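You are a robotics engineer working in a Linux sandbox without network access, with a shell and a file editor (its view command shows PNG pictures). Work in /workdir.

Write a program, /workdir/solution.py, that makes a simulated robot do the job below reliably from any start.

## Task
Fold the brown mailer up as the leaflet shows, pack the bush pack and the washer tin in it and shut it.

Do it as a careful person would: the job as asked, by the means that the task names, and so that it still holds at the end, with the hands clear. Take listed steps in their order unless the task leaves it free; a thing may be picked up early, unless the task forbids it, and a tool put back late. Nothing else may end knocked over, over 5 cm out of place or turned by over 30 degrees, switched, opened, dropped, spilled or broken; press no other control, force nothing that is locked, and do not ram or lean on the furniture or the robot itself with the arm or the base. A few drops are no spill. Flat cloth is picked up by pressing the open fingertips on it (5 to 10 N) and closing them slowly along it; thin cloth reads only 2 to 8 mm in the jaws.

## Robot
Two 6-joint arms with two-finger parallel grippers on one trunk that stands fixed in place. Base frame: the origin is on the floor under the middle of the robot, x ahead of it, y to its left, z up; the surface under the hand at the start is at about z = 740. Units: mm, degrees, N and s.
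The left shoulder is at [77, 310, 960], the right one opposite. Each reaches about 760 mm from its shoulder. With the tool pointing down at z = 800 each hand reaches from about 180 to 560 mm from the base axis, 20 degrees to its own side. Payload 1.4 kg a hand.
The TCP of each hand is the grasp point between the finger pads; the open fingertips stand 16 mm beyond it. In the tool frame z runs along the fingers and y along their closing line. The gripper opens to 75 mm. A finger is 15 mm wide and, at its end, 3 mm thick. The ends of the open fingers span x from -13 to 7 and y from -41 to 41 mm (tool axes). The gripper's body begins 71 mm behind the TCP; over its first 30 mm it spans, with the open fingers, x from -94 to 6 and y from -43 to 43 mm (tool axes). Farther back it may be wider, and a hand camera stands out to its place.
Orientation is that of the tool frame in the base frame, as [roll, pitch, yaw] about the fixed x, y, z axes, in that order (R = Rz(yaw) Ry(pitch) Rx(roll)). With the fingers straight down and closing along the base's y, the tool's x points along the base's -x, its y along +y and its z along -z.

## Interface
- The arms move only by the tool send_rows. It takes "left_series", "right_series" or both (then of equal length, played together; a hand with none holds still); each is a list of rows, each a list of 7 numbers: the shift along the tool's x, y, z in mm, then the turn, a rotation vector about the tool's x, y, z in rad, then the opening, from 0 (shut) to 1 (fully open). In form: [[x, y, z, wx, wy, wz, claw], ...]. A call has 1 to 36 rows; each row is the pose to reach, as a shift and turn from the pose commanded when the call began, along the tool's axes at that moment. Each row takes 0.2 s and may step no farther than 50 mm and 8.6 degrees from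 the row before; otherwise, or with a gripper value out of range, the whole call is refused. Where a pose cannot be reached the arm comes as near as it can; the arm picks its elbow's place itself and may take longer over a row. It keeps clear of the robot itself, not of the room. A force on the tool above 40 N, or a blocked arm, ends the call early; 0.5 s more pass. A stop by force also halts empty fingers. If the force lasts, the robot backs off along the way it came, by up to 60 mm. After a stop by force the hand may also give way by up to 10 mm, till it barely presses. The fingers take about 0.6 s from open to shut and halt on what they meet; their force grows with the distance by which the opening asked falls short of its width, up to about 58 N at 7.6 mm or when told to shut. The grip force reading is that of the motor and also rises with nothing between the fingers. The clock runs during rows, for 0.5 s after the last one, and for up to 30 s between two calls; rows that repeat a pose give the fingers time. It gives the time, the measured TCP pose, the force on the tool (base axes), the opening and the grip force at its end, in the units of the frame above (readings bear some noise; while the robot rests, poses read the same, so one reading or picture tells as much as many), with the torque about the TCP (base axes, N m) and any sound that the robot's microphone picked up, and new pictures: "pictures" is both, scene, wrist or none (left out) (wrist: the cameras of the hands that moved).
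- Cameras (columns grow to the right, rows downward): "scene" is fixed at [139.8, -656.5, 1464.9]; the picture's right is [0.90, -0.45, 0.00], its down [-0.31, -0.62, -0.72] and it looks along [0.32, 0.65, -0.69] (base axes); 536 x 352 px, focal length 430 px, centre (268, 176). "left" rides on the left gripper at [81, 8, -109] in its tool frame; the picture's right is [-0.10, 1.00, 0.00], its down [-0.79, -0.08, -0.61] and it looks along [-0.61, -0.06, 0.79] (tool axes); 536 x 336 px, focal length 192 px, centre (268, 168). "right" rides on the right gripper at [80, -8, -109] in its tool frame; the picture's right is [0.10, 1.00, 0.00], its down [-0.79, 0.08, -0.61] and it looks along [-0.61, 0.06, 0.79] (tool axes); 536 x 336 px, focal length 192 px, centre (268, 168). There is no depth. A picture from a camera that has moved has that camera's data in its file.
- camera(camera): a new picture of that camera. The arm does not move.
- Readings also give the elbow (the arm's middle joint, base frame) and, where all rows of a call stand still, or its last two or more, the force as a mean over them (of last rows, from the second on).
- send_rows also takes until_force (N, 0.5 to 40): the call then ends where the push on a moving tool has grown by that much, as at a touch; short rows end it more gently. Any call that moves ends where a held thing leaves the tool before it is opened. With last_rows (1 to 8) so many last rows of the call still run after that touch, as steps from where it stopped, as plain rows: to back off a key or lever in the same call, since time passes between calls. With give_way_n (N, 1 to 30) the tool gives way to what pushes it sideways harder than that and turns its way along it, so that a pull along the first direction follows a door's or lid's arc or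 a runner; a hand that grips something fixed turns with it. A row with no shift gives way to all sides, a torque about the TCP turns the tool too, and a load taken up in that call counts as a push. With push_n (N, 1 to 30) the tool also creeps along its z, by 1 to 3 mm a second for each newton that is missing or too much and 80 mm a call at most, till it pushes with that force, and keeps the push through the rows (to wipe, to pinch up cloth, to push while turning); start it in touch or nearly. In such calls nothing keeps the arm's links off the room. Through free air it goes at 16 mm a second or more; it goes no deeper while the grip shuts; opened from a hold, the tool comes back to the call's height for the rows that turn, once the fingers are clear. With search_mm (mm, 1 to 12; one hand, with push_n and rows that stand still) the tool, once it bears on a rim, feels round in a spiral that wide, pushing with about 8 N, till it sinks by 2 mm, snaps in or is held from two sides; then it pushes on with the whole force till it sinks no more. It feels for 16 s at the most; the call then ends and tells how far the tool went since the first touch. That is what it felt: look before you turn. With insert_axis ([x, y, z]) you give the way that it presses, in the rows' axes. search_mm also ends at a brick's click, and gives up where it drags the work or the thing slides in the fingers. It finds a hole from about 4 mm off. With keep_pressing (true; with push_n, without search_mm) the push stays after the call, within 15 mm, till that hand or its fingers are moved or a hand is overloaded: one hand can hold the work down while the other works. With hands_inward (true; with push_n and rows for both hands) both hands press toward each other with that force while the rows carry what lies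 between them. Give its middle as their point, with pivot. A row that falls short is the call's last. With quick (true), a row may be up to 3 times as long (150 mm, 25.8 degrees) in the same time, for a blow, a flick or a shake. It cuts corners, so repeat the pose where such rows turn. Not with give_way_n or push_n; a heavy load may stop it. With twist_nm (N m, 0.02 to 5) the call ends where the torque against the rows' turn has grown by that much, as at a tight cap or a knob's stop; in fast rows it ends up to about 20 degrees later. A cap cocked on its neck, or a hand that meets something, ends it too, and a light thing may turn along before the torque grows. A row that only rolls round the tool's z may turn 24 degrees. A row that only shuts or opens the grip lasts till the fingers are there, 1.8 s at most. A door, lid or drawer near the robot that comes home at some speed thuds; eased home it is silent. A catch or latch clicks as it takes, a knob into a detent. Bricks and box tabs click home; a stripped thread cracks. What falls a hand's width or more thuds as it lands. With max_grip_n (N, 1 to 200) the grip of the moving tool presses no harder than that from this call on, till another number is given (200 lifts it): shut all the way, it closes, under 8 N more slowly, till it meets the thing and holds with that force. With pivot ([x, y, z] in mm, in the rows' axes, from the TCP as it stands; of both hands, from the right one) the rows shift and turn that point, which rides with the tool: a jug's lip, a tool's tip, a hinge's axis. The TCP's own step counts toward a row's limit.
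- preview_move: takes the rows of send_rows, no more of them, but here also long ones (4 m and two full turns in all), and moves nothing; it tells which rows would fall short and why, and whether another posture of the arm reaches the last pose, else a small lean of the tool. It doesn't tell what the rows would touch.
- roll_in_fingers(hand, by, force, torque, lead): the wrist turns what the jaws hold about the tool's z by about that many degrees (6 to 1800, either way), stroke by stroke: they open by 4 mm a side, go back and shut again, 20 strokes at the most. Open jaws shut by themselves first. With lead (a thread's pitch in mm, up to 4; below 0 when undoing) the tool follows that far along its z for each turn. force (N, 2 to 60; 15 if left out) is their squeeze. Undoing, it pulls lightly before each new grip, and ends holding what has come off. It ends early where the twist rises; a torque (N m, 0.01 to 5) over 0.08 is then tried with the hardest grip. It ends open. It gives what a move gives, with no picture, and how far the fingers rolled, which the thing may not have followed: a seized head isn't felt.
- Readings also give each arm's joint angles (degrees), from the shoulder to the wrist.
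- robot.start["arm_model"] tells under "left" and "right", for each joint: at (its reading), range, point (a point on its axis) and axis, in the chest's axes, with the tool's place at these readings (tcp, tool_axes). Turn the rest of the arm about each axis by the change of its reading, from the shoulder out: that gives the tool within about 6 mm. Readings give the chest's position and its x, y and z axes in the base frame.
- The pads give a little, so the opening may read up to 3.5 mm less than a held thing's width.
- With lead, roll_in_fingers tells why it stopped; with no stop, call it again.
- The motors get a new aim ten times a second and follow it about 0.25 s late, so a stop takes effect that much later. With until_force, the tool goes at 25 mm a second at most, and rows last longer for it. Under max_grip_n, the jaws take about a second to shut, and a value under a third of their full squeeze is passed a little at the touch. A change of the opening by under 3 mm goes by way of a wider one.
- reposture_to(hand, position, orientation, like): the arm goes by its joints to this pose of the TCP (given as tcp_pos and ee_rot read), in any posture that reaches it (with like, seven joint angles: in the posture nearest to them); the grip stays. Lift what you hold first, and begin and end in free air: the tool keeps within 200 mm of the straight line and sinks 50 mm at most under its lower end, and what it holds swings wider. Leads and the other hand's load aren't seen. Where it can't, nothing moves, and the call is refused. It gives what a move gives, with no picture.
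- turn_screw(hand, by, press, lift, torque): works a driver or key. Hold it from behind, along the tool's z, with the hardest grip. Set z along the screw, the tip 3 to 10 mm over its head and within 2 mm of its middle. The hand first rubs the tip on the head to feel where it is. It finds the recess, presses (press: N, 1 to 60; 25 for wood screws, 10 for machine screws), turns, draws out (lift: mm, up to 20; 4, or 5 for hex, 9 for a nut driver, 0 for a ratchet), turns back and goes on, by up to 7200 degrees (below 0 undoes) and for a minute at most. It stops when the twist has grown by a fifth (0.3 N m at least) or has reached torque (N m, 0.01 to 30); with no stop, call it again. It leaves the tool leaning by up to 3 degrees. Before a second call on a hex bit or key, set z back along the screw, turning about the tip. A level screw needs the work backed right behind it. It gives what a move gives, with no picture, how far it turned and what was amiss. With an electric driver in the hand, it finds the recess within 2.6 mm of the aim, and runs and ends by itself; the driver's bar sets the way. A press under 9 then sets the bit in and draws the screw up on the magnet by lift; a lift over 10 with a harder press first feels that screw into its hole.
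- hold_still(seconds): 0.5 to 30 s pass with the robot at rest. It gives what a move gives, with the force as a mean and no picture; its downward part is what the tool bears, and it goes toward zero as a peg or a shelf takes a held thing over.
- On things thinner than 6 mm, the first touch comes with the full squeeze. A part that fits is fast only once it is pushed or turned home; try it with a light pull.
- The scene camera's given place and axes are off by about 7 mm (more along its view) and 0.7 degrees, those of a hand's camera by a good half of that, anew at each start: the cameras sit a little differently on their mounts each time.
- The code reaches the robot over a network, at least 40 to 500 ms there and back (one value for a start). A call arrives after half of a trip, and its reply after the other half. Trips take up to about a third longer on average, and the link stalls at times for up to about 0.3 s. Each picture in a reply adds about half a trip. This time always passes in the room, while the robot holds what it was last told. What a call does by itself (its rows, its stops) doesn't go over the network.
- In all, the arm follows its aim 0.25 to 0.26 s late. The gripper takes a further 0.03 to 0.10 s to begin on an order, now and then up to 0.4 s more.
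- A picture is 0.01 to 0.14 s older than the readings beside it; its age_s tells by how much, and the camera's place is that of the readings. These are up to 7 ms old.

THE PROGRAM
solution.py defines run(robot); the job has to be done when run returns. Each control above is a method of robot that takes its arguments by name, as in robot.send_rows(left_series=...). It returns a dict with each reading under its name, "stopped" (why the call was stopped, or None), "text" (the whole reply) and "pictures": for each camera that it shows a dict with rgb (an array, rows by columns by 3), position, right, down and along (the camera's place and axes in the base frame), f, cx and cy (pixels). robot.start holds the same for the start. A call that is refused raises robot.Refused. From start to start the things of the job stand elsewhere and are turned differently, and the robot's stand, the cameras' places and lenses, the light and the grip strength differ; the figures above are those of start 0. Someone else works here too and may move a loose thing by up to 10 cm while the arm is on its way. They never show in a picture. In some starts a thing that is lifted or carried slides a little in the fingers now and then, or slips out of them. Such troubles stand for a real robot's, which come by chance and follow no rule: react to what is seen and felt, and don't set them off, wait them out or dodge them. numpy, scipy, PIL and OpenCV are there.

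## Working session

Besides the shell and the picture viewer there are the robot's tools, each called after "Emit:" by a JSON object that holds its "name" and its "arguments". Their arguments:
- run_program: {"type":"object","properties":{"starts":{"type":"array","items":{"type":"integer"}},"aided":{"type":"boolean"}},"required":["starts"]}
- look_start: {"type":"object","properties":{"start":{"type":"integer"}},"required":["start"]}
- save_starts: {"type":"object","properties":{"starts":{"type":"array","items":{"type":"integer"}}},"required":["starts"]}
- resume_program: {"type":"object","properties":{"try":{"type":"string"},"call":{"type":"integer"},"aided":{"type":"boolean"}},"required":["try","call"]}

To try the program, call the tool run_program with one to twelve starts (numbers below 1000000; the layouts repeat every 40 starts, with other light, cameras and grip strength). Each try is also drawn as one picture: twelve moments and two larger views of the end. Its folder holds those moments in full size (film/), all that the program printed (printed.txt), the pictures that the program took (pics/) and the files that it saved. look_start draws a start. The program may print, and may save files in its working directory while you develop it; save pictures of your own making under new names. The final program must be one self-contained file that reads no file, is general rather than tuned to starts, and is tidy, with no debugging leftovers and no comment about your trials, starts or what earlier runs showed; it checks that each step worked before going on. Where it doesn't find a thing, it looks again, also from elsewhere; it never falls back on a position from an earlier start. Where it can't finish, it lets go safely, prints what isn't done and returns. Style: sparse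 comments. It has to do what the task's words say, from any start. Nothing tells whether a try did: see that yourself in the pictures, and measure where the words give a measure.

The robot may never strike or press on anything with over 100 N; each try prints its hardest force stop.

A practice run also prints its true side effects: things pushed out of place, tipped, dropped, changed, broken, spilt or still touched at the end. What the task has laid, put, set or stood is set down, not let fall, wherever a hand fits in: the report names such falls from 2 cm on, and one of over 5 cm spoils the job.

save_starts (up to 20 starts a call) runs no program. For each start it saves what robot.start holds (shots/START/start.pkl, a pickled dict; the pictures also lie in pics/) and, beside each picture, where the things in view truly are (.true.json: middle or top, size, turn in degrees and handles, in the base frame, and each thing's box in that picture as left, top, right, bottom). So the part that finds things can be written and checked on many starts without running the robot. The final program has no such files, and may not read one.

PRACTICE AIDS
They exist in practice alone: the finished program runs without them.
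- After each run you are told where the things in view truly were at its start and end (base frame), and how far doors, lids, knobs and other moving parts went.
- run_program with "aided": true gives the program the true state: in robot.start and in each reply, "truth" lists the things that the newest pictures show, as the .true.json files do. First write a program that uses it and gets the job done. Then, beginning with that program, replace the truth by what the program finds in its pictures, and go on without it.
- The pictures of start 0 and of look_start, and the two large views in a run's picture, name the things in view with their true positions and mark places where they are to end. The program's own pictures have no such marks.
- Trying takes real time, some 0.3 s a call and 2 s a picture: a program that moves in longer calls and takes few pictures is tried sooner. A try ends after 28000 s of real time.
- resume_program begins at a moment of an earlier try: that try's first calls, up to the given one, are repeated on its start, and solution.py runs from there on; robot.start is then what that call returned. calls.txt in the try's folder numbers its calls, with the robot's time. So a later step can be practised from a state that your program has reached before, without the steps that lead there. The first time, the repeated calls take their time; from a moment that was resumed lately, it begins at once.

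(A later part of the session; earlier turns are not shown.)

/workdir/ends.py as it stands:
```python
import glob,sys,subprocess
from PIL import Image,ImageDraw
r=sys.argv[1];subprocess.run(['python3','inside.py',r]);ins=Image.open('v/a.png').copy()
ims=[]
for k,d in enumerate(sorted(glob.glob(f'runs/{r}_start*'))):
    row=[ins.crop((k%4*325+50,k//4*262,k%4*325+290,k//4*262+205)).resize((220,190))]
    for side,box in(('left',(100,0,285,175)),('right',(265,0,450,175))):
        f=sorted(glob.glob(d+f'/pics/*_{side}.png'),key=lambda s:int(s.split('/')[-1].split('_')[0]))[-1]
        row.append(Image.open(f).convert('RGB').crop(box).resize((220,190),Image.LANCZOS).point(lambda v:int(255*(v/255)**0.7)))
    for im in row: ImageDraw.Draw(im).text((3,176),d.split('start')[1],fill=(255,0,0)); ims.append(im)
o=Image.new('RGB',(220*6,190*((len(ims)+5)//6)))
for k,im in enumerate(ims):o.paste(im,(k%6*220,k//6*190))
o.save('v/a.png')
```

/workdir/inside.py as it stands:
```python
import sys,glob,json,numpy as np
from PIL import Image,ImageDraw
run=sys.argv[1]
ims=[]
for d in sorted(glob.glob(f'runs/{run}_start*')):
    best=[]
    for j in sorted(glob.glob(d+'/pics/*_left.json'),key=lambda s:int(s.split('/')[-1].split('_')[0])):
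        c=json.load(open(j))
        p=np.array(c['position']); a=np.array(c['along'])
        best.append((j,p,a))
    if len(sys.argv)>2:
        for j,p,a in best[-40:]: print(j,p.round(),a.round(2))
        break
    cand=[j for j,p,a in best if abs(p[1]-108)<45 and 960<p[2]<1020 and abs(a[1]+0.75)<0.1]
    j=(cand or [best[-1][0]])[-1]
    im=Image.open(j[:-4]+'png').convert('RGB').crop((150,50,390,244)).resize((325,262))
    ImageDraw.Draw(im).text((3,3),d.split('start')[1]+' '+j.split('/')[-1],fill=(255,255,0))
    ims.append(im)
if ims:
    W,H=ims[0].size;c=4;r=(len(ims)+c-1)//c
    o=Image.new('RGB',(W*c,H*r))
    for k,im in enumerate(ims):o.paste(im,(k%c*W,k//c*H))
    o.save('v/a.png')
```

Emit:
{"name": "run_program", "arguments": {"starts": [420,401,403,406,408,411,415,422,425,429,432,436]}}

```text
start 420: the program ran to its end; ended at 1027 s after 517 calls; force stops 0; side effects: none; picture: runs/086_start420/film.png
truly, at the start (base frame, mm): brown mailer middle [369.0, -107.0, 741.0], turned -51.0 degrees; bush pack middle [466.0, 240.0, 750.0], turned -92.0 degrees; brown mailer inside top [372.0, -104.0, 743.0], turned -51.0 degrees; washer tin middle [345.0, -332.0, 749.0], turned 38.0 degrees; blanking slide middle [391.0, 465.0, 799.0], turned -90.0 degrees; brown mailer right front ear middle [370.0, -245.0, 741.0], turned to -0.0 degrees (shut 90.0, open 0.0); brown mailer front wall middle [301.0, -161.0, 741.0], turned to 0.0 degrees (shut 90.0, open 0.0); sealing sleeve middle [319.0, 420.0, 749.0], turned -90.0 degrees; sealing sleeve middle [323.0, 360.0, 749.0], turned -90.0 degrees; sealing sleeve middle [323.0, 480.0, 749.0], turned -90.0 degrees; test nipple middle [392.0, 380.0, 766.0], turned -90.0 degrees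; blanking slide middle [439.0, 465.0, 799.0], turned -90.0 degrees; brown mailer right outer wall middle [444.0, -201.0, 741.0], turned to -0.0 degrees (shut 90.0, open 0.0); brown mailer right wall top middle [467.0, -229.0, 741.0], turned to 0.0 degrees (shut 90.0, open 0.0); test nipple middle [440.0, 380.0, 766.0], turned -90.0 degrees; brown mailer right inner wall middle [489.0, -257.0, 741.0], turned to 0.0 degrees (shut 90.0, open 0.0)
truly, at the end (base frame, mm): sealing sleeve middle [323.0, 360.0, 749.0], turned -90.0 degrees; test nipple middle [392.0, 380.0, 766.0], turned -90.0 degrees; blanking slide middle [391.0, 465.0, 799.0], turned -90.0 degrees; test nipple middle [440.0, 380.0, 766.0], turned -90.0 degrees; sealing sleeve middle [319.0, 420.0, 749.0], turned -90.0 degrees; blanking slide middle [439.0, 465.0, 799.0], turned -90.0 degrees; nipple holder middle [440.0, 380.0, 750.0], turned -90.0 degrees; brown mailer right wall top middle [344.0, -89.0, 807.0], turned to 79.8 degrees (shut 90.0, open 0.0); test nipple middle [488.0, 380.0, 766.0], turned -90.0 degrees; brown mailer left wall top middle [342.0, 82.0, 807.0], turned to 79.8 degrees (shut 90.0, open 0.0); sealing sleeve middle [323.0, 480.0, 749.0], turned -90.0 degrees; blanking slide middle [487.0, 465.0, 799.0], turned -90.0 degrees; brown mailer right outer wall middle [344.0, -92.0, 774.0], turned to 89.7 degrees (shut 90.0, open 0.0); brown mailer right inner wall middle [344.0, -85.0, 776.0], turned to 99.5 degrees (shut 90.0, open 0.0); slide holder middle [440.0, 465.0, 755.0], turned -90.0 degrees; brown mailer left outer wall middle [342.0, 85.0, 774.0], turned to 89.7 degrees (shut 90.0, open 0.0)
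truly, parts that move: brown mailer right front ear turns from 90 (shut) to 0 (open) degrees: -0 at the start, -21.8 to 161.8 on the way, 89.5 at the end; brown mailer front wall turns from 90 (shut) to 0 (open) degrees: 0 at the start, 0 to 146 on the way, 90 at the end; brown mailer right outer wall turns from 90 (shut) to 0 (open) degrees: -0 at the start, -0 to 90.4 on the way, 89.7 at the end; brown mailer right wall top turns from 90 (shut) to 0 (open) degrees: 0 at the start, 0 to 98.8 on the way, 79.8 at the end; brown mailer right inner wall turns from 90 (shut) to 0 (open) degrees: 0 at the start, 0 to 117.4 on the way, 99.5 at the end; brown mailer right back ear turns from 90 (shut) to 0 (open) degrees: 0 at the start, -33.7 to 150.5 on the way, 89.5 at the end; brown mailer left lid wing turns from 90 (shut) to 0 (open) degrees: 0 at the start, 0 to 160.9 on the way, 94.9 at the end; brown mailer back wall turns from 90 (shut) to 0 (open) degrees: -0 at the start, -0 to 149.6 on the way, 90.4 at the end
The mailer is folded, packed and shut.

start 401: the program ran to its end; ended at 1330 s after 743 calls; force stops 0; side effects: none; picture: runs/086_start401/film.png
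truly, at the start (base frame, mm): brown mailer middle [284.0, -111.0, 741.0], turned -134.0 degrees; bush pack middle [222.0, 126.0, 750.0], turned -102.0 degrees; brown mailer inside top [287.0, -114.0, 743.0], turned -134.0 degrees; washer tin middle [271.0, -398.0, 749.0], turned -153.0 degrees; brown mailer right lid wing middle [337.0, -303.0, 741.0], turned to 0.0 degrees (shut 90.0, open 0.0); brown mailer left front ear middle [299.0, 27.0, 741.0], turned to -0.0 degrees (shut 90.0, open 0.0); brown mailer front wall middle [222.0, -51.0, 741.0], turned to 0.0 degrees (shut 90.0, open 0.0); brown mailer right back ear middle [270.0, -248.0, 741.0], turned to 0.0 degrees (shut 90.0, open 0.0); brown mailer left outer wall middle [368.0, -24.0, 741.0], turned to -0.0 degrees (shut 90.0, open 0.0); brown mailer lid middle [407.0, -230.0, 741.0], turned to -0.0 degrees (shut 90.0, open 0.0); brown mailer left wall top middle [393.0, 2.0, 741.0], turned to 0.0 degrees (shut 90.0, open 0.0); brown mailer back wall middle [346.0, -171.0, 741.0], turned to -0.0 degrees (shut 90.0, open 0.0); brown mailer tuck flap middle [466.0, -287.0, 741.0], turned to -0.0 degrees (shut 90.0, open 0.0); brown mailer left inner wall middle [418.0, 27.0, 741.0], turned to 0.0 degrees (shut 90.0, open 0.0); brown mailer right outer wall middle [200.0, -198.0, 741.0], turned to -0.0 degrees (shut 90.0, open 0.0); brown mailer left back ear middle [421.0, -92.0, 741.0], turned to 0.0 degrees (shut 90.0, open 0.0)
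truly, at the end (base frame, mm): test nipple middle [342.0, 380.0, 766.0], turned -90.0 degrees; test nipple middle [390.0, 380.0, 766.0], turned -90.0 degrees; blanking slide middle [341.0, 465.0, 799.0], turned -90.0 degrees; sealing sleeve middle [273.0, 360.0, 749.0], turned -90.0 degrees; nipple holder middle [390.0, 380.0, 750.0], turned -90.0 degrees; test nipple middle [438.0, 380.0, 766.0], turned -90.0 degrees; blanking slide middle [389.0, 465.0, 799.0], turned -90.0 degrees; blanking slide middle [437.0, 465.0, 799.0], turned -90.0 degrees; sealing sleeve middle [269.0, 420.0, 749.0], turned -90.0 degrees; brown mailer left wall top middle [330.0, 82.0, 807.0], turned to 79.6 degrees (shut 90.0, open 0.0); brown mailer right wall top middle [328.0, -88.0, 807.0], turned to 79.6 degrees (shut 90.0, open 0.0); slide holder middle [390.0, 465.0, 755.0], turned -90.0 degrees; sealing sleeve middle [273.0, 480.0, 749.0], turned -90.0 degrees; brown mailer left outer wall middle [330.0, 85.0, 774.0], turned to 89.7 degrees (shut 90.0, open 0.0); brown mailer right outer wall middle [328.0, -91.0, 774.0], turned to 89.7 degrees (shut 90.0, open 0.0); brown mailer left inner wall middle [330.0, 78.0, 776.0], turned to 99.6 degrees (shut 90.0, open 0.0)
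truly, parts that move: brown mailer right lid wing turns from 90 (shut) to 0 (open) degrees: 0 at the start, 0 to 157 on the way, 92.6 at the end; brown mailer left front ear turns from 90 (shut) to 0 (open) degrees: -0 at the start, -27.8 to 161.9 on the way, 89.5 at the end; brown mailer front wall turns from 90 (shut) to 0 (open) degrees: 0 at the start, 0 to 148.3 on the way, 89.3 at the end; brown mailer right back ear turns from 90 (shut) to 0 (open) degrees: 0 at the start, -32.1 to 151.4 on the way, 89.5 at the end; brown mailer left outer wall turns from 90 (shut) to 0 (open) degrees: -0 at the start, -0.3 to 90.4 on the way, 89.7 at the end; brown mailer lid turns from 90 (shut) to 0 (open) degrees: -0 at the start, -1.5 to 91.7 on the way, 91.4 at the end; brown mailer left wall top turns from 90 (shut) to 0 (open) degrees: 0 at the start, -0.6 to 98.8 on the way, 79.6 at the end; brown mailer back wall turns from 90 (shut) to 0 (open) degrees: -0 at the start, -0 to 149.2 on the way, 91.1 at the end
While trying to move the bush pack out of the way: stopped in row 11 (left hand): the held thing left the tool; the commanded pose is now the measured one
The mailer is folded, packed and shut.

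start 403: the program ran to its end; ended at 927 s after 510 calls; force stops 0; side effects: none; picture: runs/086_start403/film.png
truly, at the start (base frame, mm): brown mailer middle [445.0, -16.0, 741.0], turned -63.0 degrees; bush pack middle [500.0, 292.0, 750.0], turned 149.0 degrees; brown mailer inside top [448.0, -14.0, 743.0], turned -63.0 degrees; washer tin middle [390.0, -335.0, 749.0], turned -16.0 degrees; brown mailer left front ear middle [319.0, 41.0, 741.0], turned to -0.0 degrees (shut 90.0, open 0.0); brown mailer front wall middle [368.0, -56.0, 741.0], turned to 0.0 degrees (shut 90.0, open 0.0); brown mailer right front ear middle [419.0, -152.0, 741.0], turned to -0.0 degrees (shut 90.0, open 0.0); brown mailer left wall top middle [373.0, 123.0, 741.0], turned to 0.0 degrees (shut 90.0, open 0.0); brown mailer left inner wall middle [356.0, 155.0, 741.0], turned to 0.0 degrees (shut 90.0, open 0.0); brown mailer left outer wall middle [389.0, 91.0, 741.0], turned to -0.0 degrees (shut 90.0, open 0.0); brown mailer right outer wall middle [501.0, -123.0, 741.0], turned to -0.0 degrees (shut 90.0, open 0.0); brown mailer right wall top middle [517.0, -155.0, 741.0], turned to 0.0 degrees (shut 90.0, open 0.0); brown mailer left back ear middle [470.0, 120.0, 741.0], turned to 0.0 degrees (shut 90.0, open 0.0); brown mailer right inner wall middle [533.0, -187.0, 741.0], turned to 0.0 degrees (shut 90.0, open 0.0); brown mailer back wall middle [522.0, 24.0, 741.0], turned to -0.0 degrees (shut 90.0, open 0.0); brown mailer right back ear middle [571.0, -73.0, 741.0], turned to 0.0 degrees (shut 90.0, open 0.0)
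truly, at the end (base frame, mm): sealing sleeve middle [423.0, 410.0, 749.0], turned -90.0 degrees; brown mailer right wall top middle [348.0, -88.0, 807.0], turned to 79.6 degrees (shut 90.0, open 0.0); brown mailer left wall top middle [354.0, 82.0, 807.0], turned to 79.7 degrees (shut 90.0, open 0.0); brown mailer right outer wall middle [348.0, -91.0, 774.0], turned to 89.7 degrees (shut 90.0, open 0.0); sealing sleeve middle [419.0, 470.0, 749.0], turned -90.0 degrees; test nipple middle [492.0, 430.0, 766.0], turned -90.0 degrees; brown mailer right inner wall middle [349.0, -84.0, 776.0], turned to 99.7 degrees (shut 90.0, open 0.0); brown mailer left outer wall middle [354.0, 86.0, 774.0], turned to 89.7 degrees (shut 90.0, open 0.0); brown mailer left inner wall middle [354.0, 79.0, 776.0], turned to 99.6 degrees (shut 90.0, open 0.0); blanking slide middle [491.0, 515.0, 799.0], turned -90.0 degrees; test nipple middle [540.0, 430.0, 766.0], turned -90.0 degrees; sealing sleeve middle [423.0, 530.0, 749.0], turned -90.0 degrees; nipple holder middle [540.0, 430.0, 750.0], turned -90.0 degrees; blanking slide middle [539.0, 515.0, 799.0], turned -90.0 degrees; brown mailer lid middle [352.0, -3.0, 804.0], turned to 92.0 degrees (shut 90.0, open 0.0); test nipple middle [588.0, 430.0, 766.0], turned -90.0 degrees
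truly, parts that move: brown mailer left front ear turns from 90 (shut) to 0 (open) degrees: -0 at the start, -26.1 to 161.7 on the way, 89.5 at the end; brown mailer front wall turns from 90 (shut) to 0 (open) degrees: 0 at the start, 0 to 147.5 on the way, 89.9 at the end; brown mailer right front ear turns from 90 (shut) to 0 (open) degrees: -0 at the start, -26.1 to 161.6 on the way, 89.5 at the end; brown mailer left wall top turns from 90 (shut) to 0 (open) degrees: 0 at the start, -0.5 to 98.6 on the way, 79.7 at the end; brown mailer left inner wall turns from 90 (shut) to 0 (open) degrees: 0 at the start, 0 to 117.3 on the way, 99.6 at the end; brown mailer left outer wall turns from 90 (shut) to 0 (open) degrees: -0 at the start, -0.2 to 90.5 on the way, 89.7 at the end; brown mailer right outer wall turns from 90 (shut) to 0 (open) degrees: -0 at the start, -0 to 90.4 on the way, 89.7 at the end; brown mailer right wall top turns from 90 (shut) to 0 (open) degrees: 0 at the start, 0 to 98.5 on the way, 79.6 at the end
The mailer is folded, packed and shut.

start 406: the program ran to its end; ended at 1157 s after 651 calls; force stops 0; side effects: none; picture: runs/086_start406/film.png
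truly, at the start (base frame, mm): brown mailer middle [345.0, -165.0, 741.0], turned -9.0 degrees; bush pack middle [417.0, 262.0, 750.0], turned -114.0 degrees; brown mailer inside top [345.0, -161.0, 743.0], turned -9.0 degrees; washer tin middle [368.0, -505.0, 749.0], turned 47.0 degrees; blanking slide middle [341.0, 465.0, 799.0], turned -90.0 degrees; test nipple middle [342.0, 380.0, 766.0], turned -90.0 degrees; blanking slide middle [389.0, 465.0, 799.0], turned -90.0 degrees; test nipple middle [390.0, 380.0, 766.0], turned -90.0 degrees; sealing sleeve middle [273.0, 360.0, 749.0], turned -90.0 degrees; sealing sleeve middle [269.0, 420.0, 749.0], turned -90.0 degrees; nipple holder middle [390.0, 380.0, 750.0], turned -90.0 degrees; blanking slide middle [437.0, 465.0, 799.0], turned -90.0 degrees; test nipple middle [438.0, 380.0, 766.0], turned -90.0 degrees; sealing sleeve middle [273.0, 480.0, 749.0], turned -90.0 degrees; slide holder middle [390.0, 465.0, 755.0], turned -90.0 degrees; brown mailer front wall middle [331.0, -250.0, 741.0], turned to 0.0 degrees (shut 90.0, open 0.0)
truly, at the end (base frame, mm): test nipple middle [342.0, 380.0, 766.0], turned -90.0 degrees; test nipple middle [390.0, 380.0, 766.0], turned -90.0 degrees; sealing sleeve middle [273.0, 360.0, 749.0], turned -90.0 degrees; blanking slide middle [341.0, 465.0, 799.0], turned -90.0 degrees; nipple holder middle [390.0, 380.0, 750.0], turned -90.0 degrees; blanking slide middle [389.0, 465.0, 799.0], turned -90.0 degrees; test nipple middle [438.0, 380.0, 766.0], turned -90.0 degrees; sealing sleeve middle [269.0, 420.0, 749.0], turned -90.0 degrees; blanking slide middle [437.0, 465.0, 799.0], turned -90.0 degrees; brown mailer left wall top middle [347.0, 86.0, 807.0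], turned to 80.8 degrees (shut 90.0, open 0.0); brown mailer right wall top middle [341.0, -84.0, 807.0], turned to 80.6 degrees (shut 90.0, open 0.0); slide holder middle [390.0, 465.0, 755.0], turned -90.0 degrees; brown mailer left outer wall middle [347.0, 90.0, 774.0], turned to 89.6 degrees (shut 90.0, open 0.0); brown mailer right outer wall middle [341.0, -87.0, 774.0], turned to 89.6 degrees (shut 90.0, open 0.0); brown mailer left inner wall middle [347.0, 83.0, 776.0], turned to 98.5 degrees (shut 90.0, open 0.0); brown mailer left lid wing middle [348.0, 76.0, 781.0], turned to 95.0 degrees (shut 90.0, open 0.0)
truly, parts that move: brown mailer front wall turns from 90 (shut) to 0 (open) degrees: 0 at the start, -0.1 to 147 on the way, 89.7 at the end; brown mailer left front ear turns from 90 (shut) to 0 (open) degrees: -0 at the start, -24.5 to 161.7 on the way, 89.5 at the end; brown mailer right front ear turns from 90 (shut) to 0 (open) degrees: -0 at the start, -24.5 to 161.7 on the way, 89.5 at the end; brown mailer left outer wall turns from 90 (shut) to 0 (open) degrees: -0 at the start, -0.3 to 90.4 on the way, 89.6 at the end; brown mailer right outer wall turns from 90 (shut) to 0 (open) degrees: -0 at the start, -0 to 90.4 on the way, 89.6 at the end; brown mailer right wall top turns from 90 (shut) to 0 (open) degrees: 0 at the start, -0.1 to 98.9 on the way, 80.6 at the end; brown mailer right inner wall turns from 90 (shut) to 0 (open) degrees: 0 at the start, 0 to 106.7 on the way, 98.7 at the end; brown mailer right back ear turns from 90 (shut) to 0 (open) degrees: 0 at the start, -35.7 to 151.3 on the way, 89.5 at the end
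While trying to pack the washer tin: stopped in row 11 (right hand): the held thing left the tool; the commanded pose is now the measured one
The mailer is folded, packed and shut.

start 408: the program ran to its end; ended at 1079 s after 579 calls; force stops 1, the hardest at 40 N; side effects: none; picture: runs/086_start408/film.png
truly, at the start (base frame, mm): brown mailer middle [503.0, 37.0, 741.0], turned -155.0 degrees; bush pack middle [499.0, 349.0, 750.0], turned -74.0 degrees; brown mailer inside top [505.0, 34.0, 743.0], turned -155.0 degrees; washer tin middle [348.0, -228.0, 749.0], turned 165.0 degrees; sealing sleeve middle [423.0, 560.0, 749.0], turned -90.0 degrees; brown mailer right inner wall middle [329.0, -43.0, 741.0], turned to 0.0 degrees (shut 90.0, open 0.0); sealing sleeve middle [419.0, 620.0, 749.0], turned -90.0 degrees; brown mailer right wall top middle [361.0, -29.0, 741.0], turned to 0.0 degrees (shut 90.0, open 0.0); brown mailer right outer wall middle [393.0, -13.0, 741.0], turned to -0.0 degrees (shut 90.0, open 0.0); test nipple middle [492.0, 580.0, 766.0], turned -90.0 degrees; brown mailer right back ear middle [440.0, -86.0, 741.0], turned to 0.0 degrees (shut 90.0, open 0.0); sealing sleeve middle [423.0, 680.0, 749.0], turned -90.0 degrees; brown mailer right front ear middle [368.0, 69.0, 741.0], turned to -0.0 degrees (shut 90.0, open 0.0); blanking slide middle [491.0, 665.0, 799.0], turned -90.0 degrees; brown mailer right lid wing middle [483.0, -161.0, 741.0], turned to 0.0 degrees (shut 90.0, open 0.0); test nipple middle [540.0, 580.0, 766.0], turned -90.0 degrees
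truly, at the end (base frame, mm): brown mailer right wall top middle [342.0, -74.0, 807.0], turned to 80.0 degrees (shut 90.0, open 0.0); brown mailer left wall top middle [339.0, 96.0, 807.0], turned to 79.2 degrees (shut 90.0, open 0.0); brown mailer right outer wall middle [342.0, -78.0, 774.0], turned to 89.7 degrees (shut 90.0, open 0.0); brown mailer left outer wall middle [339.0, 99.0, 774.0], turned to 89.7 degrees (shut 90.0, open 0.0); brown mailer right inner wall middle [342.0, -71.0, 776.0], turned to 99.2 degrees (shut 90.0, open 0.0); brown mailer left inner wall middle [339.0, 92.0, 776.0], turned to 100.0 degrees (shut 90.0, open 0.0); brown mailer lid middle [342.0, 11.0, 804.0], turned to 91.8 degrees (shut 90.0, open 0.0); sealing sleeve middle [423.0, 560.0, 749.0], turned -90.0 degrees; brown mailer front wall middle [287.0, 10.0, 774.0], turned to 89.7 degrees (shut 90.0, open 0.0); test nipple middle [492.0, 580.0, 766.0], turned -90.0 degrees; sealing sleeve middle [419.0, 620.0, 749.0], turned -90.0 degrees; test nipple middle [540.0, 580.0, 766.0], turned -90.0 degrees; nipple holder middle [540.0, 580.0, 750.0], turned -90.0 degrees; blanking slide middle [491.0, 665.0, 799.0], turned -90.0 degrees; test nipple middle [588.0, 580.0, 766.0], turned -90.0 degrees; sealing sleeve middle [423.0, 680.0, 749.0], turned -90.0 degrees
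truly, parts that move: brown mailer right inner wall turns from 90 (shut) to 0 (open) degrees: 0 at the start, 0 to 107.5 on the way, 99.2 at the end; brown mailer right wall top turns from 90 (shut) to 0 (open) degrees: 0 at the start, 0 to 98.2 on the way, 80 at the end; brown mailer right outer wall turns from 90 (shut) to 0 (open) degrees: -0 at the start, -0 to 90.4 on the way, 89.7 at the end; brown mailer right back ear turns from 90 (shut) to 0 (open) degrees: 0 at the start, -26.9 to 152.8 on the way, 89.5 at the end; brown mailer right front ear turns from 90 (shut) to 0 (open) degrees: -0 at the start, -22.7 to 162.1 on the way, 89.5 at the end; brown mailer right lid wing turns from 90 (shut) to 0 (open) degrees: 0 at the start, 0 to 159.1 on the way, 93.9 at the end; brown mailer front wall turns from 90 (shut) to 0 (open) degrees: 0 at the start, 0 to 146.3 on the way, 89.7 at the end; brown mailer left front ear turns from 90 (shut) to 0 (open) degrees: -0 at the start, -22.7 to 161.6 on the way, 89.5 at the end
While trying to lift the front wall: stopped in row 14 (right hand): the force on the tool passed its limit at 40 N (the readings are from after the stop); the commanded pose is now the measured one
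The mailer is folded, packed and shut.

start 411: the program ran to its end; ended at 1114 s after 549 calls; force stops 0; side effects: none; picture: runs/086_start411/film.png
truly, at the start (base frame, mm): brown mailer middle [429.0, 74.0, 741.0], turned -138.0 degrees; bush pack middle [359.0, 296.0, 750.0], turned -64.0 degrees; brown mailer inside top [431.0, 71.0, 743.0], turned -138.0 degrees; washer tin middle [521.0, -303.0, 749.0], turned -68.0 degrees; brown mailer right inner wall middle [285.0, -54.0, 741.0], turned to 0.0 degrees (shut 90.0, open 0.0); brown mailer right wall top middle [312.0, -30.0, 741.0], turned to 0.0 degrees (shut 90.0, open 0.0); brown mailer right outer wall middle [338.0, -6.0, 741.0], turned to -0.0 degrees (shut 90.0, open 0.0); brown mailer right back ear middle [404.0, -62.0, 741.0], turned to 0.0 degrees (shut 90.0, open 0.0); brown mailer right lid wing middle [467.0, -121.0, 741.0], turned to 0.0 degrees (shut 90.0, open 0.0); brown mailer right front ear middle [291.0, 65.0, 741.0], turned to -0.0 degrees (shut 90.0, open 0.0); brown mailer back wall middle [486.0, 9.0, 741.0], turned to -0.0 degrees (shut 90.0, open 0.0); brown mailer front wall middle [371.0, 138.0, 741.0], turned to 0.0 degrees (shut 90.0, open 0.0); brown mailer lid middle [543.0, -54.0, 741.0], turned to -0.0 degrees (shut 90.0, open 0.0); brown mailer left front ear middle [453.0, 210.0, 741.0], turned to -0.0 degrees (shut 90.0, open 0.0); brown mailer tuck flap middle [597.0, -114.0, 741.0], turned to -0.0 degrees (shut 90.0, open 0.0); brown mailer left back ear middle [567.0, 83.0, 741.0], turned to 0.0 degrees (shut 90.0, open 0.0)
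truly, at the end (base frame, mm): brown mailer right wall top middle [362.0, -90.0, 807.0], turned to 79.5 degrees (shut 90.0, open 0.0); brown mailer left wall top middle [357.0, 80.0, 807.0], turned to 81.8 degrees (shut 90.0, open 0.0); brown mailer right outer wall middle [362.0, -93.0, 774.0], turned to 89.7 degrees (shut 90.0, open 0.0); brown mailer right inner wall middle [362.0, -86.0, 776.0], turned to 99.8 degrees (shut 90.0, open 0.0); brown mailer left outer wall middle [357.0, 84.0, 774.0], turned to 89.6 degrees (shut 90.0, open 0.0); brown mailer left inner wall middle [357.0, 77.0, 776.0], turned to 97.5 degrees (shut 90.0, open 0.0); sealing sleeve middle [423.0, 510.0, 749.0], turned -90.0 degrees; brown mailer lid middle [360.0, -5.0, 804.0], turned to 91.3 degrees (shut 90.0, open 0.0); test nipple middle [492.0, 530.0, 766.0], turned -90.0 degrees; brown mailer front wall middle [305.0, -6.0, 774.0], turned to 89.2 degrees (shut 90.0, open 0.0); sealing sleeve middle [419.0, 570.0, 749.0], turned -90.0 degrees; test nipple middle [540.0, 530.0, 766.0], turned -90.0 degrees; nipple holder middle [540.0, 530.0, 750.0], turned -90.0 degrees; blanking slide middle [491.0, 615.0, 799.0], turned -90.0 degrees; test nipple middle [588.0, 530.0, 766.0], turned -90.0 degrees; sealing sleeve middle [423.0, 630.0, 749.0], turned -90.0 degrees
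truly, parts that move: brown mailer right inner wall turns from 90 (shut) to 0 (open) degrees: 0 at the start, -0.1 to 117 on the way, 99.8 at the end; brown mailer right wall top turns from 90 (shut) to 0 (open) degrees: 0 at the start, 0 to 98.9 on the way, 79.5 at the end; brown mailer right outer wall turns from 90 (shut) to 0 (open) degrees: -0 at the start, -0 to 90.4 on the way, 89.7 at the end; brown mailer right back ear turns from 90 (shut) to 0 (open) degrees: 0 at the start, -27.3 to 153 on the way, 89.5 at the end; brown mailer right lid wing turns from 90 (shut) to 0 (open) degrees: 0 at the start, -0.1 to 160.9 on the way, 95 at the end; brown mailer right front ear turns from 90 (shut) to 0 (open) degrees: -0 at the start, -29.1 to 161.8 on the way, 89.5 at the end; brown mailer back wall turns from 90 (shut) to 0 (open) degrees: -0 at the start, -0 to 147.6 on the way, 91.2 at the end; brown mailer front wall turns from 90 (shut) to 0 (open) degrees: 0 at the start, 0 to 148.9 on the way, 89.2 at the end
The mailer is folded, packed and shut.

start 415: the program ran to its end; ended at 1054 s after 559 calls; force stops 0; side effects: none; picture: runs/086_start415/film.png
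truly, at the start (base frame, mm): brown mailer middle [404.0, -160.0, 741.0], turned -119.0 degrees; bush pack middle [576.0, 223.0, 750.0], turned -73.0 degrees; brown mailer inside top [407.0, -162.0, 743.0], turned -119.0 degrees; washer tin middle [640.0, -422.0, 749.0], turned -32.0 degrees; brown mailer right wall top middle [328.0, -297.0, 741.0], turned to 0.0 degrees (shut 90.0, open 0.0); brown mailer right inner wall middle [311.0, -328.0, 741.0], turned to 0.0 degrees (shut 90.0, open 0.0); brown mailer right outer wall middle [345.0, -266.0, 741.0], turned to -0.0 degrees (shut 90.0, open 0.0); brown mailer right back ear middle [426.0, -296.0, 741.0], turned to 0.0 degrees (shut 90.0, open 0.0); brown mailer right front ear middle [277.0, -214.0, 741.0], turned to -0.0 degrees (shut 90.0, open 0.0); sealing sleeve middle [419.0, 420.0, 749.0], turned -90.0 degrees; sealing sleeve middle [423.0, 360.0, 749.0], turned -90.0 degrees; brown mailer right lid wing middle [505.0, -331.0, 741.0], turned to 0.0 degrees (shut 90.0, open 0.0); blanking slide middle [491.0, 465.0, 799.0], turned -90.0 degrees; brown mailer back wall middle [480.0, -202.0, 741.0], turned to -0.0 degrees (shut 90.0, open 0.0); sealing sleeve middle [423.0, 480.0, 749.0], turned -90.0 degrees; brown mailer front wall middle [328.0, -118.0, 741.0], turned to 0.0 degrees (shut 90.0, open 0.0)
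truly, at the end (base frame, mm): sealing sleeve middle [423.0, 360.0, 749.0], turned -90.0 degrees; sealing sleeve middle [419.0, 420.0, 749.0], turned -90.0 degrees; test nipple middle [492.0, 380.0, 766.0], turned -90.0 degrees; brown mailer right wall top middle [352.0, -90.0, 807.0], turned to 81.9 degrees (shut 90.0, open 0.0); brown mailer left wall top middle [356.0, 80.0, 807.0], turned to 84.2 degrees (shut 90.0, open 0.0); blanking slide middle [491.0, 465.0, 799.0], turned -90.0 degrees; brown mailer right outer wall middle [352.0, -93.0, 774.0], turned to 89.6 degrees (shut 90.0, open 0.0); brown mailer left outer wall middle [357.0, 84.0, 774.0], turned to 89.6 degrees (shut 90.0, open 0.0); brown mailer right inner wall middle [352.0, -86.0, 776.0], turned to 97.4 degrees (shut 90.0, open 0.0); sealing sleeve middle [423.0, 480.0, 749.0], turned -90.0 degrees; brown mailer left inner wall middle [356.0, 77.0, 775.0], turned to 95.2 degrees (shut 90.0, open 0.0); brown mailer left lid wing middle [358.0, 70.0, 780.0], turned to 94.4 degrees (shut 90.0, open 0.0); test nipple middle [540.0, 380.0, 766.0], turned -90.0 degrees; nipple holder middle [540.0, 380.0, 750.0], turned -90.0 degrees; blanking slide middle [539.0, 465.0, 799.0], turned -90.0 degrees; test nipple middle [588.0, 380.0, 766.0], turned -90.0 degrees
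truly, parts that move: brown mailer right wall top turns from 90 (shut) to 0 (open) degrees: 0 at the start, 0 to 99.1 on the way, 81.9 at the end; brown mailer right inner wall turns from 90 (shut) to 0 (open) degrees: 0 at the start, 0 to 121.4 on the way, 97.4 at the end; brown mailer right outer wall turns from 90 (shut) to 0 (open) degrees: -0 at the start, -0 to 90.4 on the way, 89.6 at the end; brown mailer right back ear turns from 90 (shut) to 0 (open) degrees: 0 at the start, -27.8 to 152 on the way, 89.5 at the end; brown mailer right front ear turns from 90 (shut) to 0 (open) degrees: -0 at the start, -13.3 to 154.9 on the way, 89.5 at the end; brown mailer right lid wing turns from 90 (shut) to 0 (open) degrees: 0 at the start, 0 to 158.2 on the way, 93 at the end; brown mailer back wall turns from 90 (shut) to 0 (open) degrees: -0 at the start, -0 to 148.3 on the way, 90.6 at the end; brown mailer front wall turns from 90 (shut) to 0 (open) degrees: 0 at the start, 0 to 142.8 on the way, 89.8 at the end
The mailer is folded, packed and shut.

start 422: the program ran to its end; ended at 1259 s after 627 calls; force stops 1, the hardest at 40 N; side effects: none; picture: runs/086_start422/film.png
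truly, at the start (base frame, mm): brown mailer middle [332.0, -12.0, 741.0], turned -161.0 degrees; bush pack middle [410.0, 193.0, 750.0], turned 14.0 degrees; brown mailer inside top [333.0, -16.0, 743.0], turned -161.0 degrees; washer tin middle [256.0, -363.0, 749.0], turned 156.0 degrees; brown mailer lid middle [388.0, -174.0, 741.0], turned to -0.0 degrees (shut 90.0, open 0.0); brown mailer tuck flap middle [414.0, -251.0, 741.0], turned to -0.0 degrees (shut 90.0, open 0.0); brown mailer right lid wing middle [292.0, -207.0, 741.0], turned to 0.0 degrees (shut 90.0, open 0.0); brown mailer back wall middle [360.0, -94.0, 741.0], turned to -0.0 degrees (shut 90.0, open 0.0); brown mailer left lid wing middle [483.0, -141.0, 741.0], turned to 0.0 degrees (shut 90.0, open 0.0); brown mailer right back ear middle [257.0, -128.0, 741.0], turned to 0.0 degrees (shut 90.0, open 0.0); blanking slide middle [391.0, 515.0, 799.0], turned -90.0 degrees; sealing sleeve middle [323.0, 410.0, 749.0], turned -90.0 degrees; sealing sleeve middle [319.0, 470.0, 749.0], turned -90.0 degrees; test nipple middle [392.0, 430.0, 766.0], turned -90.0 degrees; brown mailer left back ear middle [463.0, -57.0, 741.0], turned to 0.0 degrees (shut 90.0, open 0.0); blanking slide middle [439.0, 515.0, 799.0], turned -90.0 degrees
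truly, at the end (base frame, mm): test nipple middle [392.0, 430.0, 766.0], turned -90.0 degrees; sealing sleeve middle [323.0, 410.0, 749.0], turned -90.0 degrees; test nipple middle [440.0, 430.0, 766.0], turned -90.0 degrees; brown mailer left wall top middle [365.0, 65.0, 807.0], turned to 79.5 degrees (shut 90.0, open 0.0); brown mailer right wall top middle [358.0, -105.0, 807.0], turned to 82.7 degrees (shut 90.0, open 0.0); nipple holder middle [440.0, 430.0, 750.0], turned -90.0 degrees; test nipple middle [488.0, 430.0, 766.0], turned -90.0 degrees; blanking slide middle [391.0, 515.0, 799.0], turned -90.0 degrees; brown mailer left outer wall middle [365.0, 68.0, 774.0], turned to 89.7 degrees (shut 90.0, open 0.0); brown mailer right outer wall middle [358.0, -109.0, 774.0], turned to 89.6 degrees (shut 90.0, open 0.0); brown mailer left inner wall middle [365.0, 61.0, 776.0], turned to 99.7 degrees (shut 90.0, open 0.0); blanking slide middle [439.0, 515.0, 799.0], turned -90.0 degrees; brown mailer right inner wall middle [358.0, -101.0, 775.0], turned to 96.6 degrees (shut 90.0, open 0.0); blanking slide middle [487.0, 515.0, 799.0], turned -90.0 degrees; slide holder middle [440.0, 515.0, 755.0], turned -90.0 degrees; brown mailer lid middle [362.0, -20.0, 804.0], turned to 91.5 degrees (shut 90.0, open 0.0)
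truly, parts that move: brown mailer lid turns from 90 (shut) to 0 (open) degrees: -0 at the start, -1.8 to 91.8 on the way, 91.5 at the end; brown mailer tuck flap turns from 90 (shut) to 0 (open) degrees: -0 at the start, -0 to 120.8 on the way, 88.1 at the end; brown mailer right lid wing turns from 90 (shut) to 0 (open) degrees: 0 at the start, -0.1 to 158.9 on the way, 94.2 at the end; brown mailer back wall turns from 90 (shut) to 0 (open) degrees: -0 at the start, -0.1 to 148.1 on the way, 91 at the end; brown mailer left lid wing turns from 90 (shut) to 0 (open) degrees: 0 at the start, 0 to 162 on the way, 95 at the end; brown mailer right back ear turns from 90 (shut) to 0 (open) degrees: 0 at the start, -27.8 to 150.8 on the way, 89.5 at the end; brown mailer left back ear turns from 90 (shut) to 0 (open) degrees: 0 at the start, -27.8 to 158.3 on the way, 89.5 at the end; brown mailer left front ear turns from 90 (shut) to 0 (open) degrees: -0 at the start, -20 to 161.7 on the way, 89.5 at the end
While trying to move the bush pack out of the way: the bush pack is not where it was
While trying to bring the blank in front of the robot: stopped in row 3 (left hand): the force on the tool passed its limit at 40 N (the readings are from after the stop); the commanded pose is now the measured one
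The mailer is folded, packed and shut.

start 425: the program ran to its end; ended at 1037 s after 555 calls; force stops 0; side effects: none; picture: runs/086_start425/film.png
truly, at the start (base frame, mm): brown mailer middle [419.0, 144.0, 741.0], turned -158.0 degrees; bush pack middle [445.0, 482.0, 750.0], turned 53.0 degrees; brown mailer inside top [421.0, 140.0, 743.0], turned -158.0 degrees; washer tin middle [393.0, -243.0, 749.0], turned 172.0 degrees; brown mailer right back ear middle [351.0, 24.0, 741.0], turned to 0.0 degrees (shut 90.0, open 0.0); brown mailer right inner wall middle [241.0, 71.0, 741.0], turned to 0.0 degrees (shut 90.0, open 0.0); brown mailer right wall top middle [274.0, 84.0, 741.0], turned to 0.0 degrees (shut 90.0, open 0.0); brown mailer right lid wing middle [391.0, -53.0, 741.0], turned to 0.0 degrees (shut 90.0, open 0.0); brown mailer right outer wall middle [307.0, 98.0, 741.0], turned to -0.0 degrees (shut 90.0, open 0.0); brown mailer front wall middle [387.0, 224.0, 741.0], turned to 0.0 degrees (shut 90.0, open 0.0); brown mailer back wall middle [452.0, 63.0, 741.0], turned to -0.0 degrees (shut 90.0, open 0.0); brown mailer right front ear middle [286.0, 181.0, 741.0], turned to -0.0 degrees (shut 90.0, open 0.0); brown mailer lid middle [484.0, -15.0, 741.0], turned to -0.0 degrees (shut 90.0, open 0.0); brown mailer left front ear middle [488.0, 264.0, 741.0], turned to -0.0 degrees (shut 90.0, open 0.0); brown mailer tuck flap middle [515.0, -90.0, 741.0], turned to -0.0 degrees (shut 90.0, open 0.0); sealing sleeve middle [323.0, 560.0, 749.0], turned -90.0 degrees
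truly, at the end (base frame, mm): brown mailer left wall top middle [355.0, 78.0, 807.0], turned to 79.9 degrees (shut 90.0, open 0.0); brown mailer right wall top middle [350.0, -92.0, 807.0], turned to 79.7 degrees (shut 90.0, open 0.0); brown mailer left outer wall middle [355.0, 81.0, 774.0], turned to 89.7 degrees (shut 90.0, open 0.0); brown mailer right outer wall middle [349.0, -96.0, 774.0], turned to 89.7 degrees (shut 90.0, open 0.0); brown mailer left inner wall middle [355.0, 74.0, 776.0], turned to 99.4 degrees (shut 90.0, open 0.0); brown mailer right inner wall middle [350.0, -88.0, 776.0], turned to 99.6 degrees (shut 90.0, open 0.0); brown mailer lid middle [353.0, -7.0, 804.0], turned to 92.1 degrees (shut 90.0, open 0.0); test nipple middle [392.0, 580.0, 766.0], turned -90.0 degrees; brown mailer front wall middle [298.0, -5.0, 774.0], turned to 90.0 degrees (shut 90.0, open 0.0); test nipple middle [440.0, 580.0, 766.0], turned -90.0 degrees; nipple holder middle [440.0, 580.0, 750.0], turned -90.0 degrees; test nipple middle [488.0, 580.0, 766.0], turned -90.0 degrees; blanking slide middle [439.0, 665.0, 799.0], turned -90.0 degrees; blanking slide middle [487.0, 665.0, 799.0], turned -90.0 degrees; slide holder middle [440.0, 665.0, 755.0], turned -90.0 degrees
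truly, parts that move: brown mailer right back ear turns from 90 (shut) to 0 (open) degrees: 0 at the start, -35.1 to 150.5 on the way, 89.5 at the end; brown mailer right inner wall turns from 90 (shut) to 0 (open) degrees: 0 at the start, 0 to 114.3 on the way, 99.6 at the end; brown mailer right wall top turns from 90 (shut) to 0 (open) degrees: 0 at the start, 0 to 99.1 on the way, 79.7 at the end; brown mailer right lid wing turns from 90 (shut) to 0 (open) degrees: 0 at the start, 0 to 158 on the way, 93 at the end; brown mailer right outer wall turns from 90 (shut) to 0 (open) degrees: -0 at the start, -0 to 90.4 on the way, 89.7 at the end; brown mailer front wall turns from 90 (shut) to 0 (open) degrees: 0 at the start, -0.1 to 148.2 on the way, 90 at the end; brown mailer back wall turns from 90 (shut) to 0 (open) degrees: -0 at the start, -0 to 149.9 on the way, 90.4 at the end; brown mailer right front ear turns from 90 (shut) to 0 (open) degrees: -0 at the start, -27.8 to 161.7 on the way, 89.5 at the end
The mailer is folded, packed and shut.

start 429: the program ran to its end; ended at 947 s after 539 calls; force stops 0; side effects: none; picture: runs/086_start429/film.png
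truly, at the start (base frame, mm): brown mailer middle [469.0, 156.0, 741.0], turned 174.0 degrees; bush pack middle [384.0, 404.0, 750.0], turned -17.0 degrees; brown mailer inside top [468.0, 152.0, 743.0], turned 174.0 degrees; washer tin middle [653.0, -224.0, 749.0], turned 97.0 degrees; brown mailer right front ear middle [369.0, 251.0, 741.0], turned to -0.0 degrees (shut 90.0, open 0.0); brown mailer right wall top middle [313.0, 171.0, 741.0], turned to 0.0 degrees (shut 90.0, open 0.0); brown mailer right outer wall middle [348.0, 168.0, 741.0], turned to -0.0 degrees (shut 90.0, open 0.0); brown mailer right inner wall middle [278.0, 175.0, 741.0], turned to 0.0 degrees (shut 90.0, open 0.0); brown mailer right back ear middle [352.0, 82.0, 741.0], turned to 0.0 degrees (shut 90.0, open 0.0); brown mailer front wall middle [477.0, 242.0, 741.0], turned to 0.0 degrees (shut 90.0, open 0.0); brown mailer back wall middle [460.0, 70.0, 741.0], turned to -0.0 degrees (shut 90.0, open 0.0); brown mailer right lid wing middle [351.0, -5.0, 741.0], turned to 0.0 degrees (shut 90.0, open 0.0); brown mailer left front ear middle [585.0, 230.0, 741.0], turned to -0.0 degrees (shut 90.0, open 0.0); brown mailer lid middle [452.0, -15.0, 741.0], turned to -0.0 degrees (shut 90.0, open 0.0); brown mailer left outer wall middle [589.0, 144.0, 741.0], turned to -0.0 degrees (shut 90.0, open 0.0); brown mailer tuck flap middle [444.0, -95.0, 741.0], turned to -0.0 degrees (shut 90.0, open 0.0)
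truly, at the end (base frame, mm): brown mailer right wall top middle [347.0, -84.0, 807.0], turned to 80.2 degrees (shut 90.0, open 0.0); brown mailer left wall top middle [350.0, 87.0, 807.0], turned to 79.7 degrees (shut 90.0, open 0.0); brown mailer right outer wall middle [347.0, -87.0, 774.0], turned to 89.7 degrees (shut 90.0, open 0.0); brown mailer left outer wall middle [350.0, 90.0, 774.0], turned to 89.7 degrees (shut 90.0, open 0.0); brown mailer right inner wall middle [347.0, -80.0, 776.0], turned to 99.1 degrees (shut 90.0, open 0.0); brown mailer left inner wall middle [350.0, 83.0, 776.0], turned to 99.5 degrees (shut 90.0, open 0.0); sealing sleeve middle [373.0, 560.0, 749.0], turned -90.0 degrees; brown mailer lid middle [349.0, 2.0, 804.0], turned to 91.3 degrees (shut 90.0, open 0.0); test nipple middle [442.0, 580.0, 766.0], turned -90.0 degrees; brown mailer front wall middle [294.0, 3.0, 774.0], turned to 89.2 degrees (shut 90.0, open 0.0); brown mailer back wall middle [402.0, 1.0, 774.0], turned to 91.2 degrees (shut 90.0, open 0.0); test nipple middle [490.0, 580.0, 766.0], turned -90.0 degrees; nipple holder middle [490.0, 580.0, 750.0], turned -90.0 degrees; test nipple middle [538.0, 580.0, 766.0], turned -90.0 degrees; blanking slide middle [489.0, 665.0, 799.0], turned -90.0 degrees
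truly, parts that move: brown mailer right front ear turns from 90 (shut) to 0 (open) degrees: -0 at the start, -24 to 161.4 on the way, 89.5 at the end; brown mailer right wall top turns from 90 (shut) to 0 (open) degrees: 0 at the start, -0.1 to 99.1 on the way, 80.2 at the end; brown mailer right outer wall turns from 90 (shut) to 0 (open) degrees: -0 at the start, -0 to 90.4 on the way, 89.7 at the end; brown mailer right inner wall turns from 90 (shut) to 0 (open) degrees: 0 at the start, 0 to 113 on the way, 99.1 at the end; brown mailer right back ear turns from 90 (shut) to 0 (open) degrees: 0 at the start, -33.4 to 151.8 on the way, 89.5 at the end; brown mailer front wall turns from 90 (shut) to 0 (open) degrees: 0 at the start, 0 to 146.8 on the way, 89.2 at the end; brown mailer back wall turns from 90 (shut) to 0 (open) degrees: -0 at the start, -0 to 149.5 on the way, 91.2 at the end; brown mailer right lid wing turns from 90 (shut) to 0 (open) degrees: 0 at the start, 0 to 158.6 on the way, 93.4 at the end
The mailer is folded, packed and shut.

start 432: the program ran to its end; ended at 1154 s after 600 calls; force stops 0; side effects: none; picture: runs/086_start432/film.png
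truly, at the start (base frame, mm): brown mailer middle [450.0, -125.0, 741.0], turned 24.0 degrees; bush pack middle [443.0, 304.0, 750.0], turned 71.0 degrees; brown mailer inside top [449.0, -121.0, 743.0], turned 24.0 degrees; washer tin middle [427.0, -416.0, 749.0], turned -143.0 degrees; brown mailer tuck flap middle [347.0, 105.0, 741.0], turned to -0.0 degrees (shut 90.0, open 0.0); brown mailer lid middle [380.0, 31.0, 741.0], turned to -0.0 degrees (shut 90.0, open 0.0); brown mailer left lid wing middle [288.0, -10.0, 741.0], turned to 0.0 degrees (shut 90.0, open 0.0); brown mailer right lid wing middle [472.0, 73.0, 741.0], turned to 0.0 degrees (shut 90.0, open 0.0); brown mailer left wall top middle [307.0, -189.0, 741.0], turned to -0.0 degrees (shut 90.0, open 0.0); brown mailer left inner wall middle [275.0, -204.0, 741.0], turned to -0.0 degrees (shut 90.0, open 0.0); brown mailer back wall middle [415.0, -46.0, 741.0], turned to -0.0 degrees (shut 90.0, open 0.0); brown mailer left outer wall middle [340.0, -175.0, 741.0], turned to -0.0 degrees (shut 90.0, open 0.0); brown mailer left back ear middle [316.0, -92.0, 741.0], turned to 0.0 degrees (shut 90.0, open 0.0); brown mailer left front ear middle [386.0, -247.0, 741.0], turned to -0.0 degrees (shut 90.0, open 0.0); brown mailer right back ear middle [515.0, -3.0, 741.0], turned to 0.0 degrees (shut 90.0, open 0.0); brown mailer front wall middle [485.0, -204.0, 741.0], turned to -0.0 degrees (shut 90.0, open 0.0)
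truly, at the end (base frame, mm): brown mailer right wall top middle [335.0, -83.0, 807.0], turned to 81.8 degrees (shut 90.0, open 0.0); brown mailer left wall top middle [320.0, 87.0, 807.0], turned to 85.2 degrees (shut 90.0, open 0.0); brown mailer right outer wall middle [335.0, -86.0, 774.0], turned to 89.6 degrees (shut 90.0, open 0.0); brown mailer right inner wall middle [334.0, -79.0, 776.0], turned to 97.5 degrees (shut 90.0, open 0.0); brown mailer right lid wing middle [335.0, -73.0, 781.0], turned to 94.6 degrees (shut 90.0, open 0.0); brown mailer left outer wall middle [319.0, 90.0, 774.0], turned to 89.6 degrees (shut 90.0, open 0.0); brown mailer left inner wall middle [320.0, 83.0, 775.0], turned to 94.1 degrees (shut 90.0, open 0.0); sealing sleeve middle [473.0, 460.0, 749.0], turned -90.0 degrees; sealing sleeve middle [469.0, 520.0, 749.0], turned -90.0 degrees; brown mailer lid middle [327.0, 2.0, 805.0], turned to 90.6 degrees (shut 90.0, open 0.0); test nipple middle [542.0, 480.0, 766.0], turned -90.0 degrees; brown mailer front wall middle [273.0, -3.0, 774.0], turned to 89.2 degrees (shut 90.0, open 0.0); blanking slide middle [541.0, 565.0, 799.0], turned -90.0 degrees; test nipple middle [590.0, 480.0, 766.0], turned -90.0 degrees; sealing sleeve middle [473.0, 580.0, 749.0], turned -90.0 degrees; nipple holder middle [590.0, 480.0, 750.0], turned -90.0 degrees
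truly, parts that move: brown mailer tuck flap turns from 90 (shut) to 0 (open) degrees: -0 at the start, -0 to 127.8 on the way, 89 at the end; brown mailer lid turns from 90 (shut) to 0 (open) degrees: -0 at the start, -2.5 to 91.6 on the way, 90.6 at the end; brown mailer left lid wing turns from 90 (shut) to 0 (open) degrees: 0 at the start, 0 to 161.5 on the way, 94.9 at the end; brown mailer right lid wing turns from 90 (shut) to 0 (open) degrees: 0 at the start, 0 to 161.2 on the way, 94.6 at the end; brown mailer left wall top turns from 90 (shut) to 0 (open) degrees: -0 at the start, -0.8 to 98.9 on the way, 85.2 at the end; brown mailer left inner wall turns from 90 (shut) to 0 (open) degrees: -0 at the start, -0 to 120.9 on the way, 94.1 at the end; brown mailer back wall turns from 90 (shut) to 0 (open) degrees: -0 at the start, -0 to 149.9 on the way, 91.2 at the end; brown mailer left outer wall turns from 90 (shut) to 0 (open) degrees: -0 at the start, -0.3 to 90.4 on the way, 89.6 at the end
The mailer is folded, packed and shut.

start 436: the program ran to its end; ended at 1030 s after 546 calls; force stops 0; side effects: none; picture: runs/086_start436/film.png
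truly, at the start (base frame, mm): brown mailer middle [358.0, -69.0, 741.0], turned -33.0 degrees; bush pack middle [425.0, 271.0, 750.0], turned -76.0 degrees; brown mailer inside top [360.0, -66.0, 743.0], turned -33.0 degrees; washer tin middle [309.0, -300.0, 749.0], turned 120.0 degrees; brown mailer left lid wing middle [366.0, 130.0, 741.0], turned to 0.0 degrees (shut 90.0, open 0.0); brown mailer right front ear middle [403.0, -200.0, 741.0], turned to -0.0 degrees (shut 90.0, open 0.0); brown mailer front wall middle [311.0, -142.0, 741.0], turned to 0.0 degrees (shut 90.0, open 0.0); brown mailer left back ear middle [313.0, 61.0, 741.0], turned to 0.0 degrees (shut 90.0, open 0.0); brown mailer right outer wall middle [460.0, -135.0, 741.0], turned to -0.0 degrees (shut 90.0, open 0.0); brown mailer right wall top middle [490.0, -154.0, 741.0], turned to 0.0 degrees (shut 90.0, open 0.0); brown mailer left wall top middle [226.0, 16.0, 741.0], turned to -0.0 degrees (shut 90.0, open 0.0); brown mailer left outer wall middle [256.0, -4.0, 741.0], turned to -0.0 degrees (shut 90.0, open 0.0); brown mailer left inner wall middle [196.0, 35.0, 741.0], turned to 0.0 degrees (shut 90.0, open 0.0); brown mailer lid middle [451.0, 75.0, 741.0], turned to -0.0 degrees (shut 90.0, open 0.0); brown mailer back wall middle [405.0, 4.0, 741.0], turned to -0.0 degrees (shut 90.0, open 0.0); brown mailer right inner wall middle [520.0, -173.0, 741.0], turned to 0.0 degrees (shut 90.0, open 0.0)
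truly, at the end (base frame, mm): sealing sleeve middle [323.0, 410.0, 749.0], turned -90.0 degrees; test nipple middle [392.0, 430.0, 766.0], turned -90.0 degrees; test nipple middle [440.0, 430.0, 766.0], turned -90.0 degrees; brown mailer right wall top middle [377.0, -90.0, 807.0], turned to 82.5 degrees (shut 90.0, open 0.0); sealing sleeve middle [319.0, 470.0, 749.0], turned -90.0 degrees; nipple holder middle [440.0, 430.0, 750.0], turned -90.0 degrees; blanking slide middle [391.0, 515.0, 799.0], turned -90.0 degrees; brown mailer left wall top middle [367.0, 80.0, 807.0], turned to 79.8 degrees (shut 90.0, open 0.0); test nipple middle [488.0, 430.0, 766.0], turned -90.0 degrees; blanking slide middle [439.0, 515.0, 799.0], turned -90.0 degrees; brown mailer right outer wall middle [377.0, -93.0, 774.0], turned to 89.6 degrees (shut 90.0, open 0.0); brown mailer right inner wall middle [377.0, -86.0, 775.0], turned to 96.8 degrees (shut 90.0, open 0.0); brown mailer left outer wall middle [367.0, 83.0, 774.0], turned to 89.7 degrees (shut 90.0, open 0.0); brown mailer left inner wall middle [367.0, 76.0, 776.0], turned to 99.5 degrees (shut 90.0, open 0.0); blanking slide middle [487.0, 515.0, 799.0], turned -90.0 degrees; sealing sleeve middle [323.0, 530.0, 749.0], turned -90.0 degrees
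truly, parts that move: brown mailer left lid wing turns from 90 (shut) to 0 (open) degrees: 0 at the start, 0 to 155.1 on the way, 91.8 at the end; brown mailer right front ear turns from 90 (shut) to 0 (open) degrees: -0 at the start, -27.8 to 161.4 on the way, 89.5 at the end; brown mailer front wall turns from 90 (shut) to 0 (open) degrees: 0 at the start, 0 to 148.3 on the way, 89.7 at the end; brown mailer left back ear turns from 90 (shut) to 0 (open) degrees: 0 at the start, -33.6 to 156.9 on the way, 89.5 at the end; brown mailer right outer wall turns from 90 (shut) to 0 (open) degrees: -0 at the start, -0 to 90.4 on the way, 89.6 at the end; brown mailer right wall top turns from 90 (shut) to 0 (open) degrees: 0 at the start, 0 to 99 on the way, 82.5 at the end; brown mailer left wall top turns from 90 (shut) to 0 (open) degrees: -0 at the start, -0.7 to 98.9 on the way, 79.8 at the end; brown mailer left outer wall turns from 90 (shut) to 0 (open) degrees: -0 at the start, -0.4 to 90.4 on the way, 89.7 at the end
The mailer is folded, packed and shut.
```

```bash
cd /workdir && python3 ends.py 086 && cmp solution.py runs/086_start420/solution.py && echo same
```

```text
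same
```

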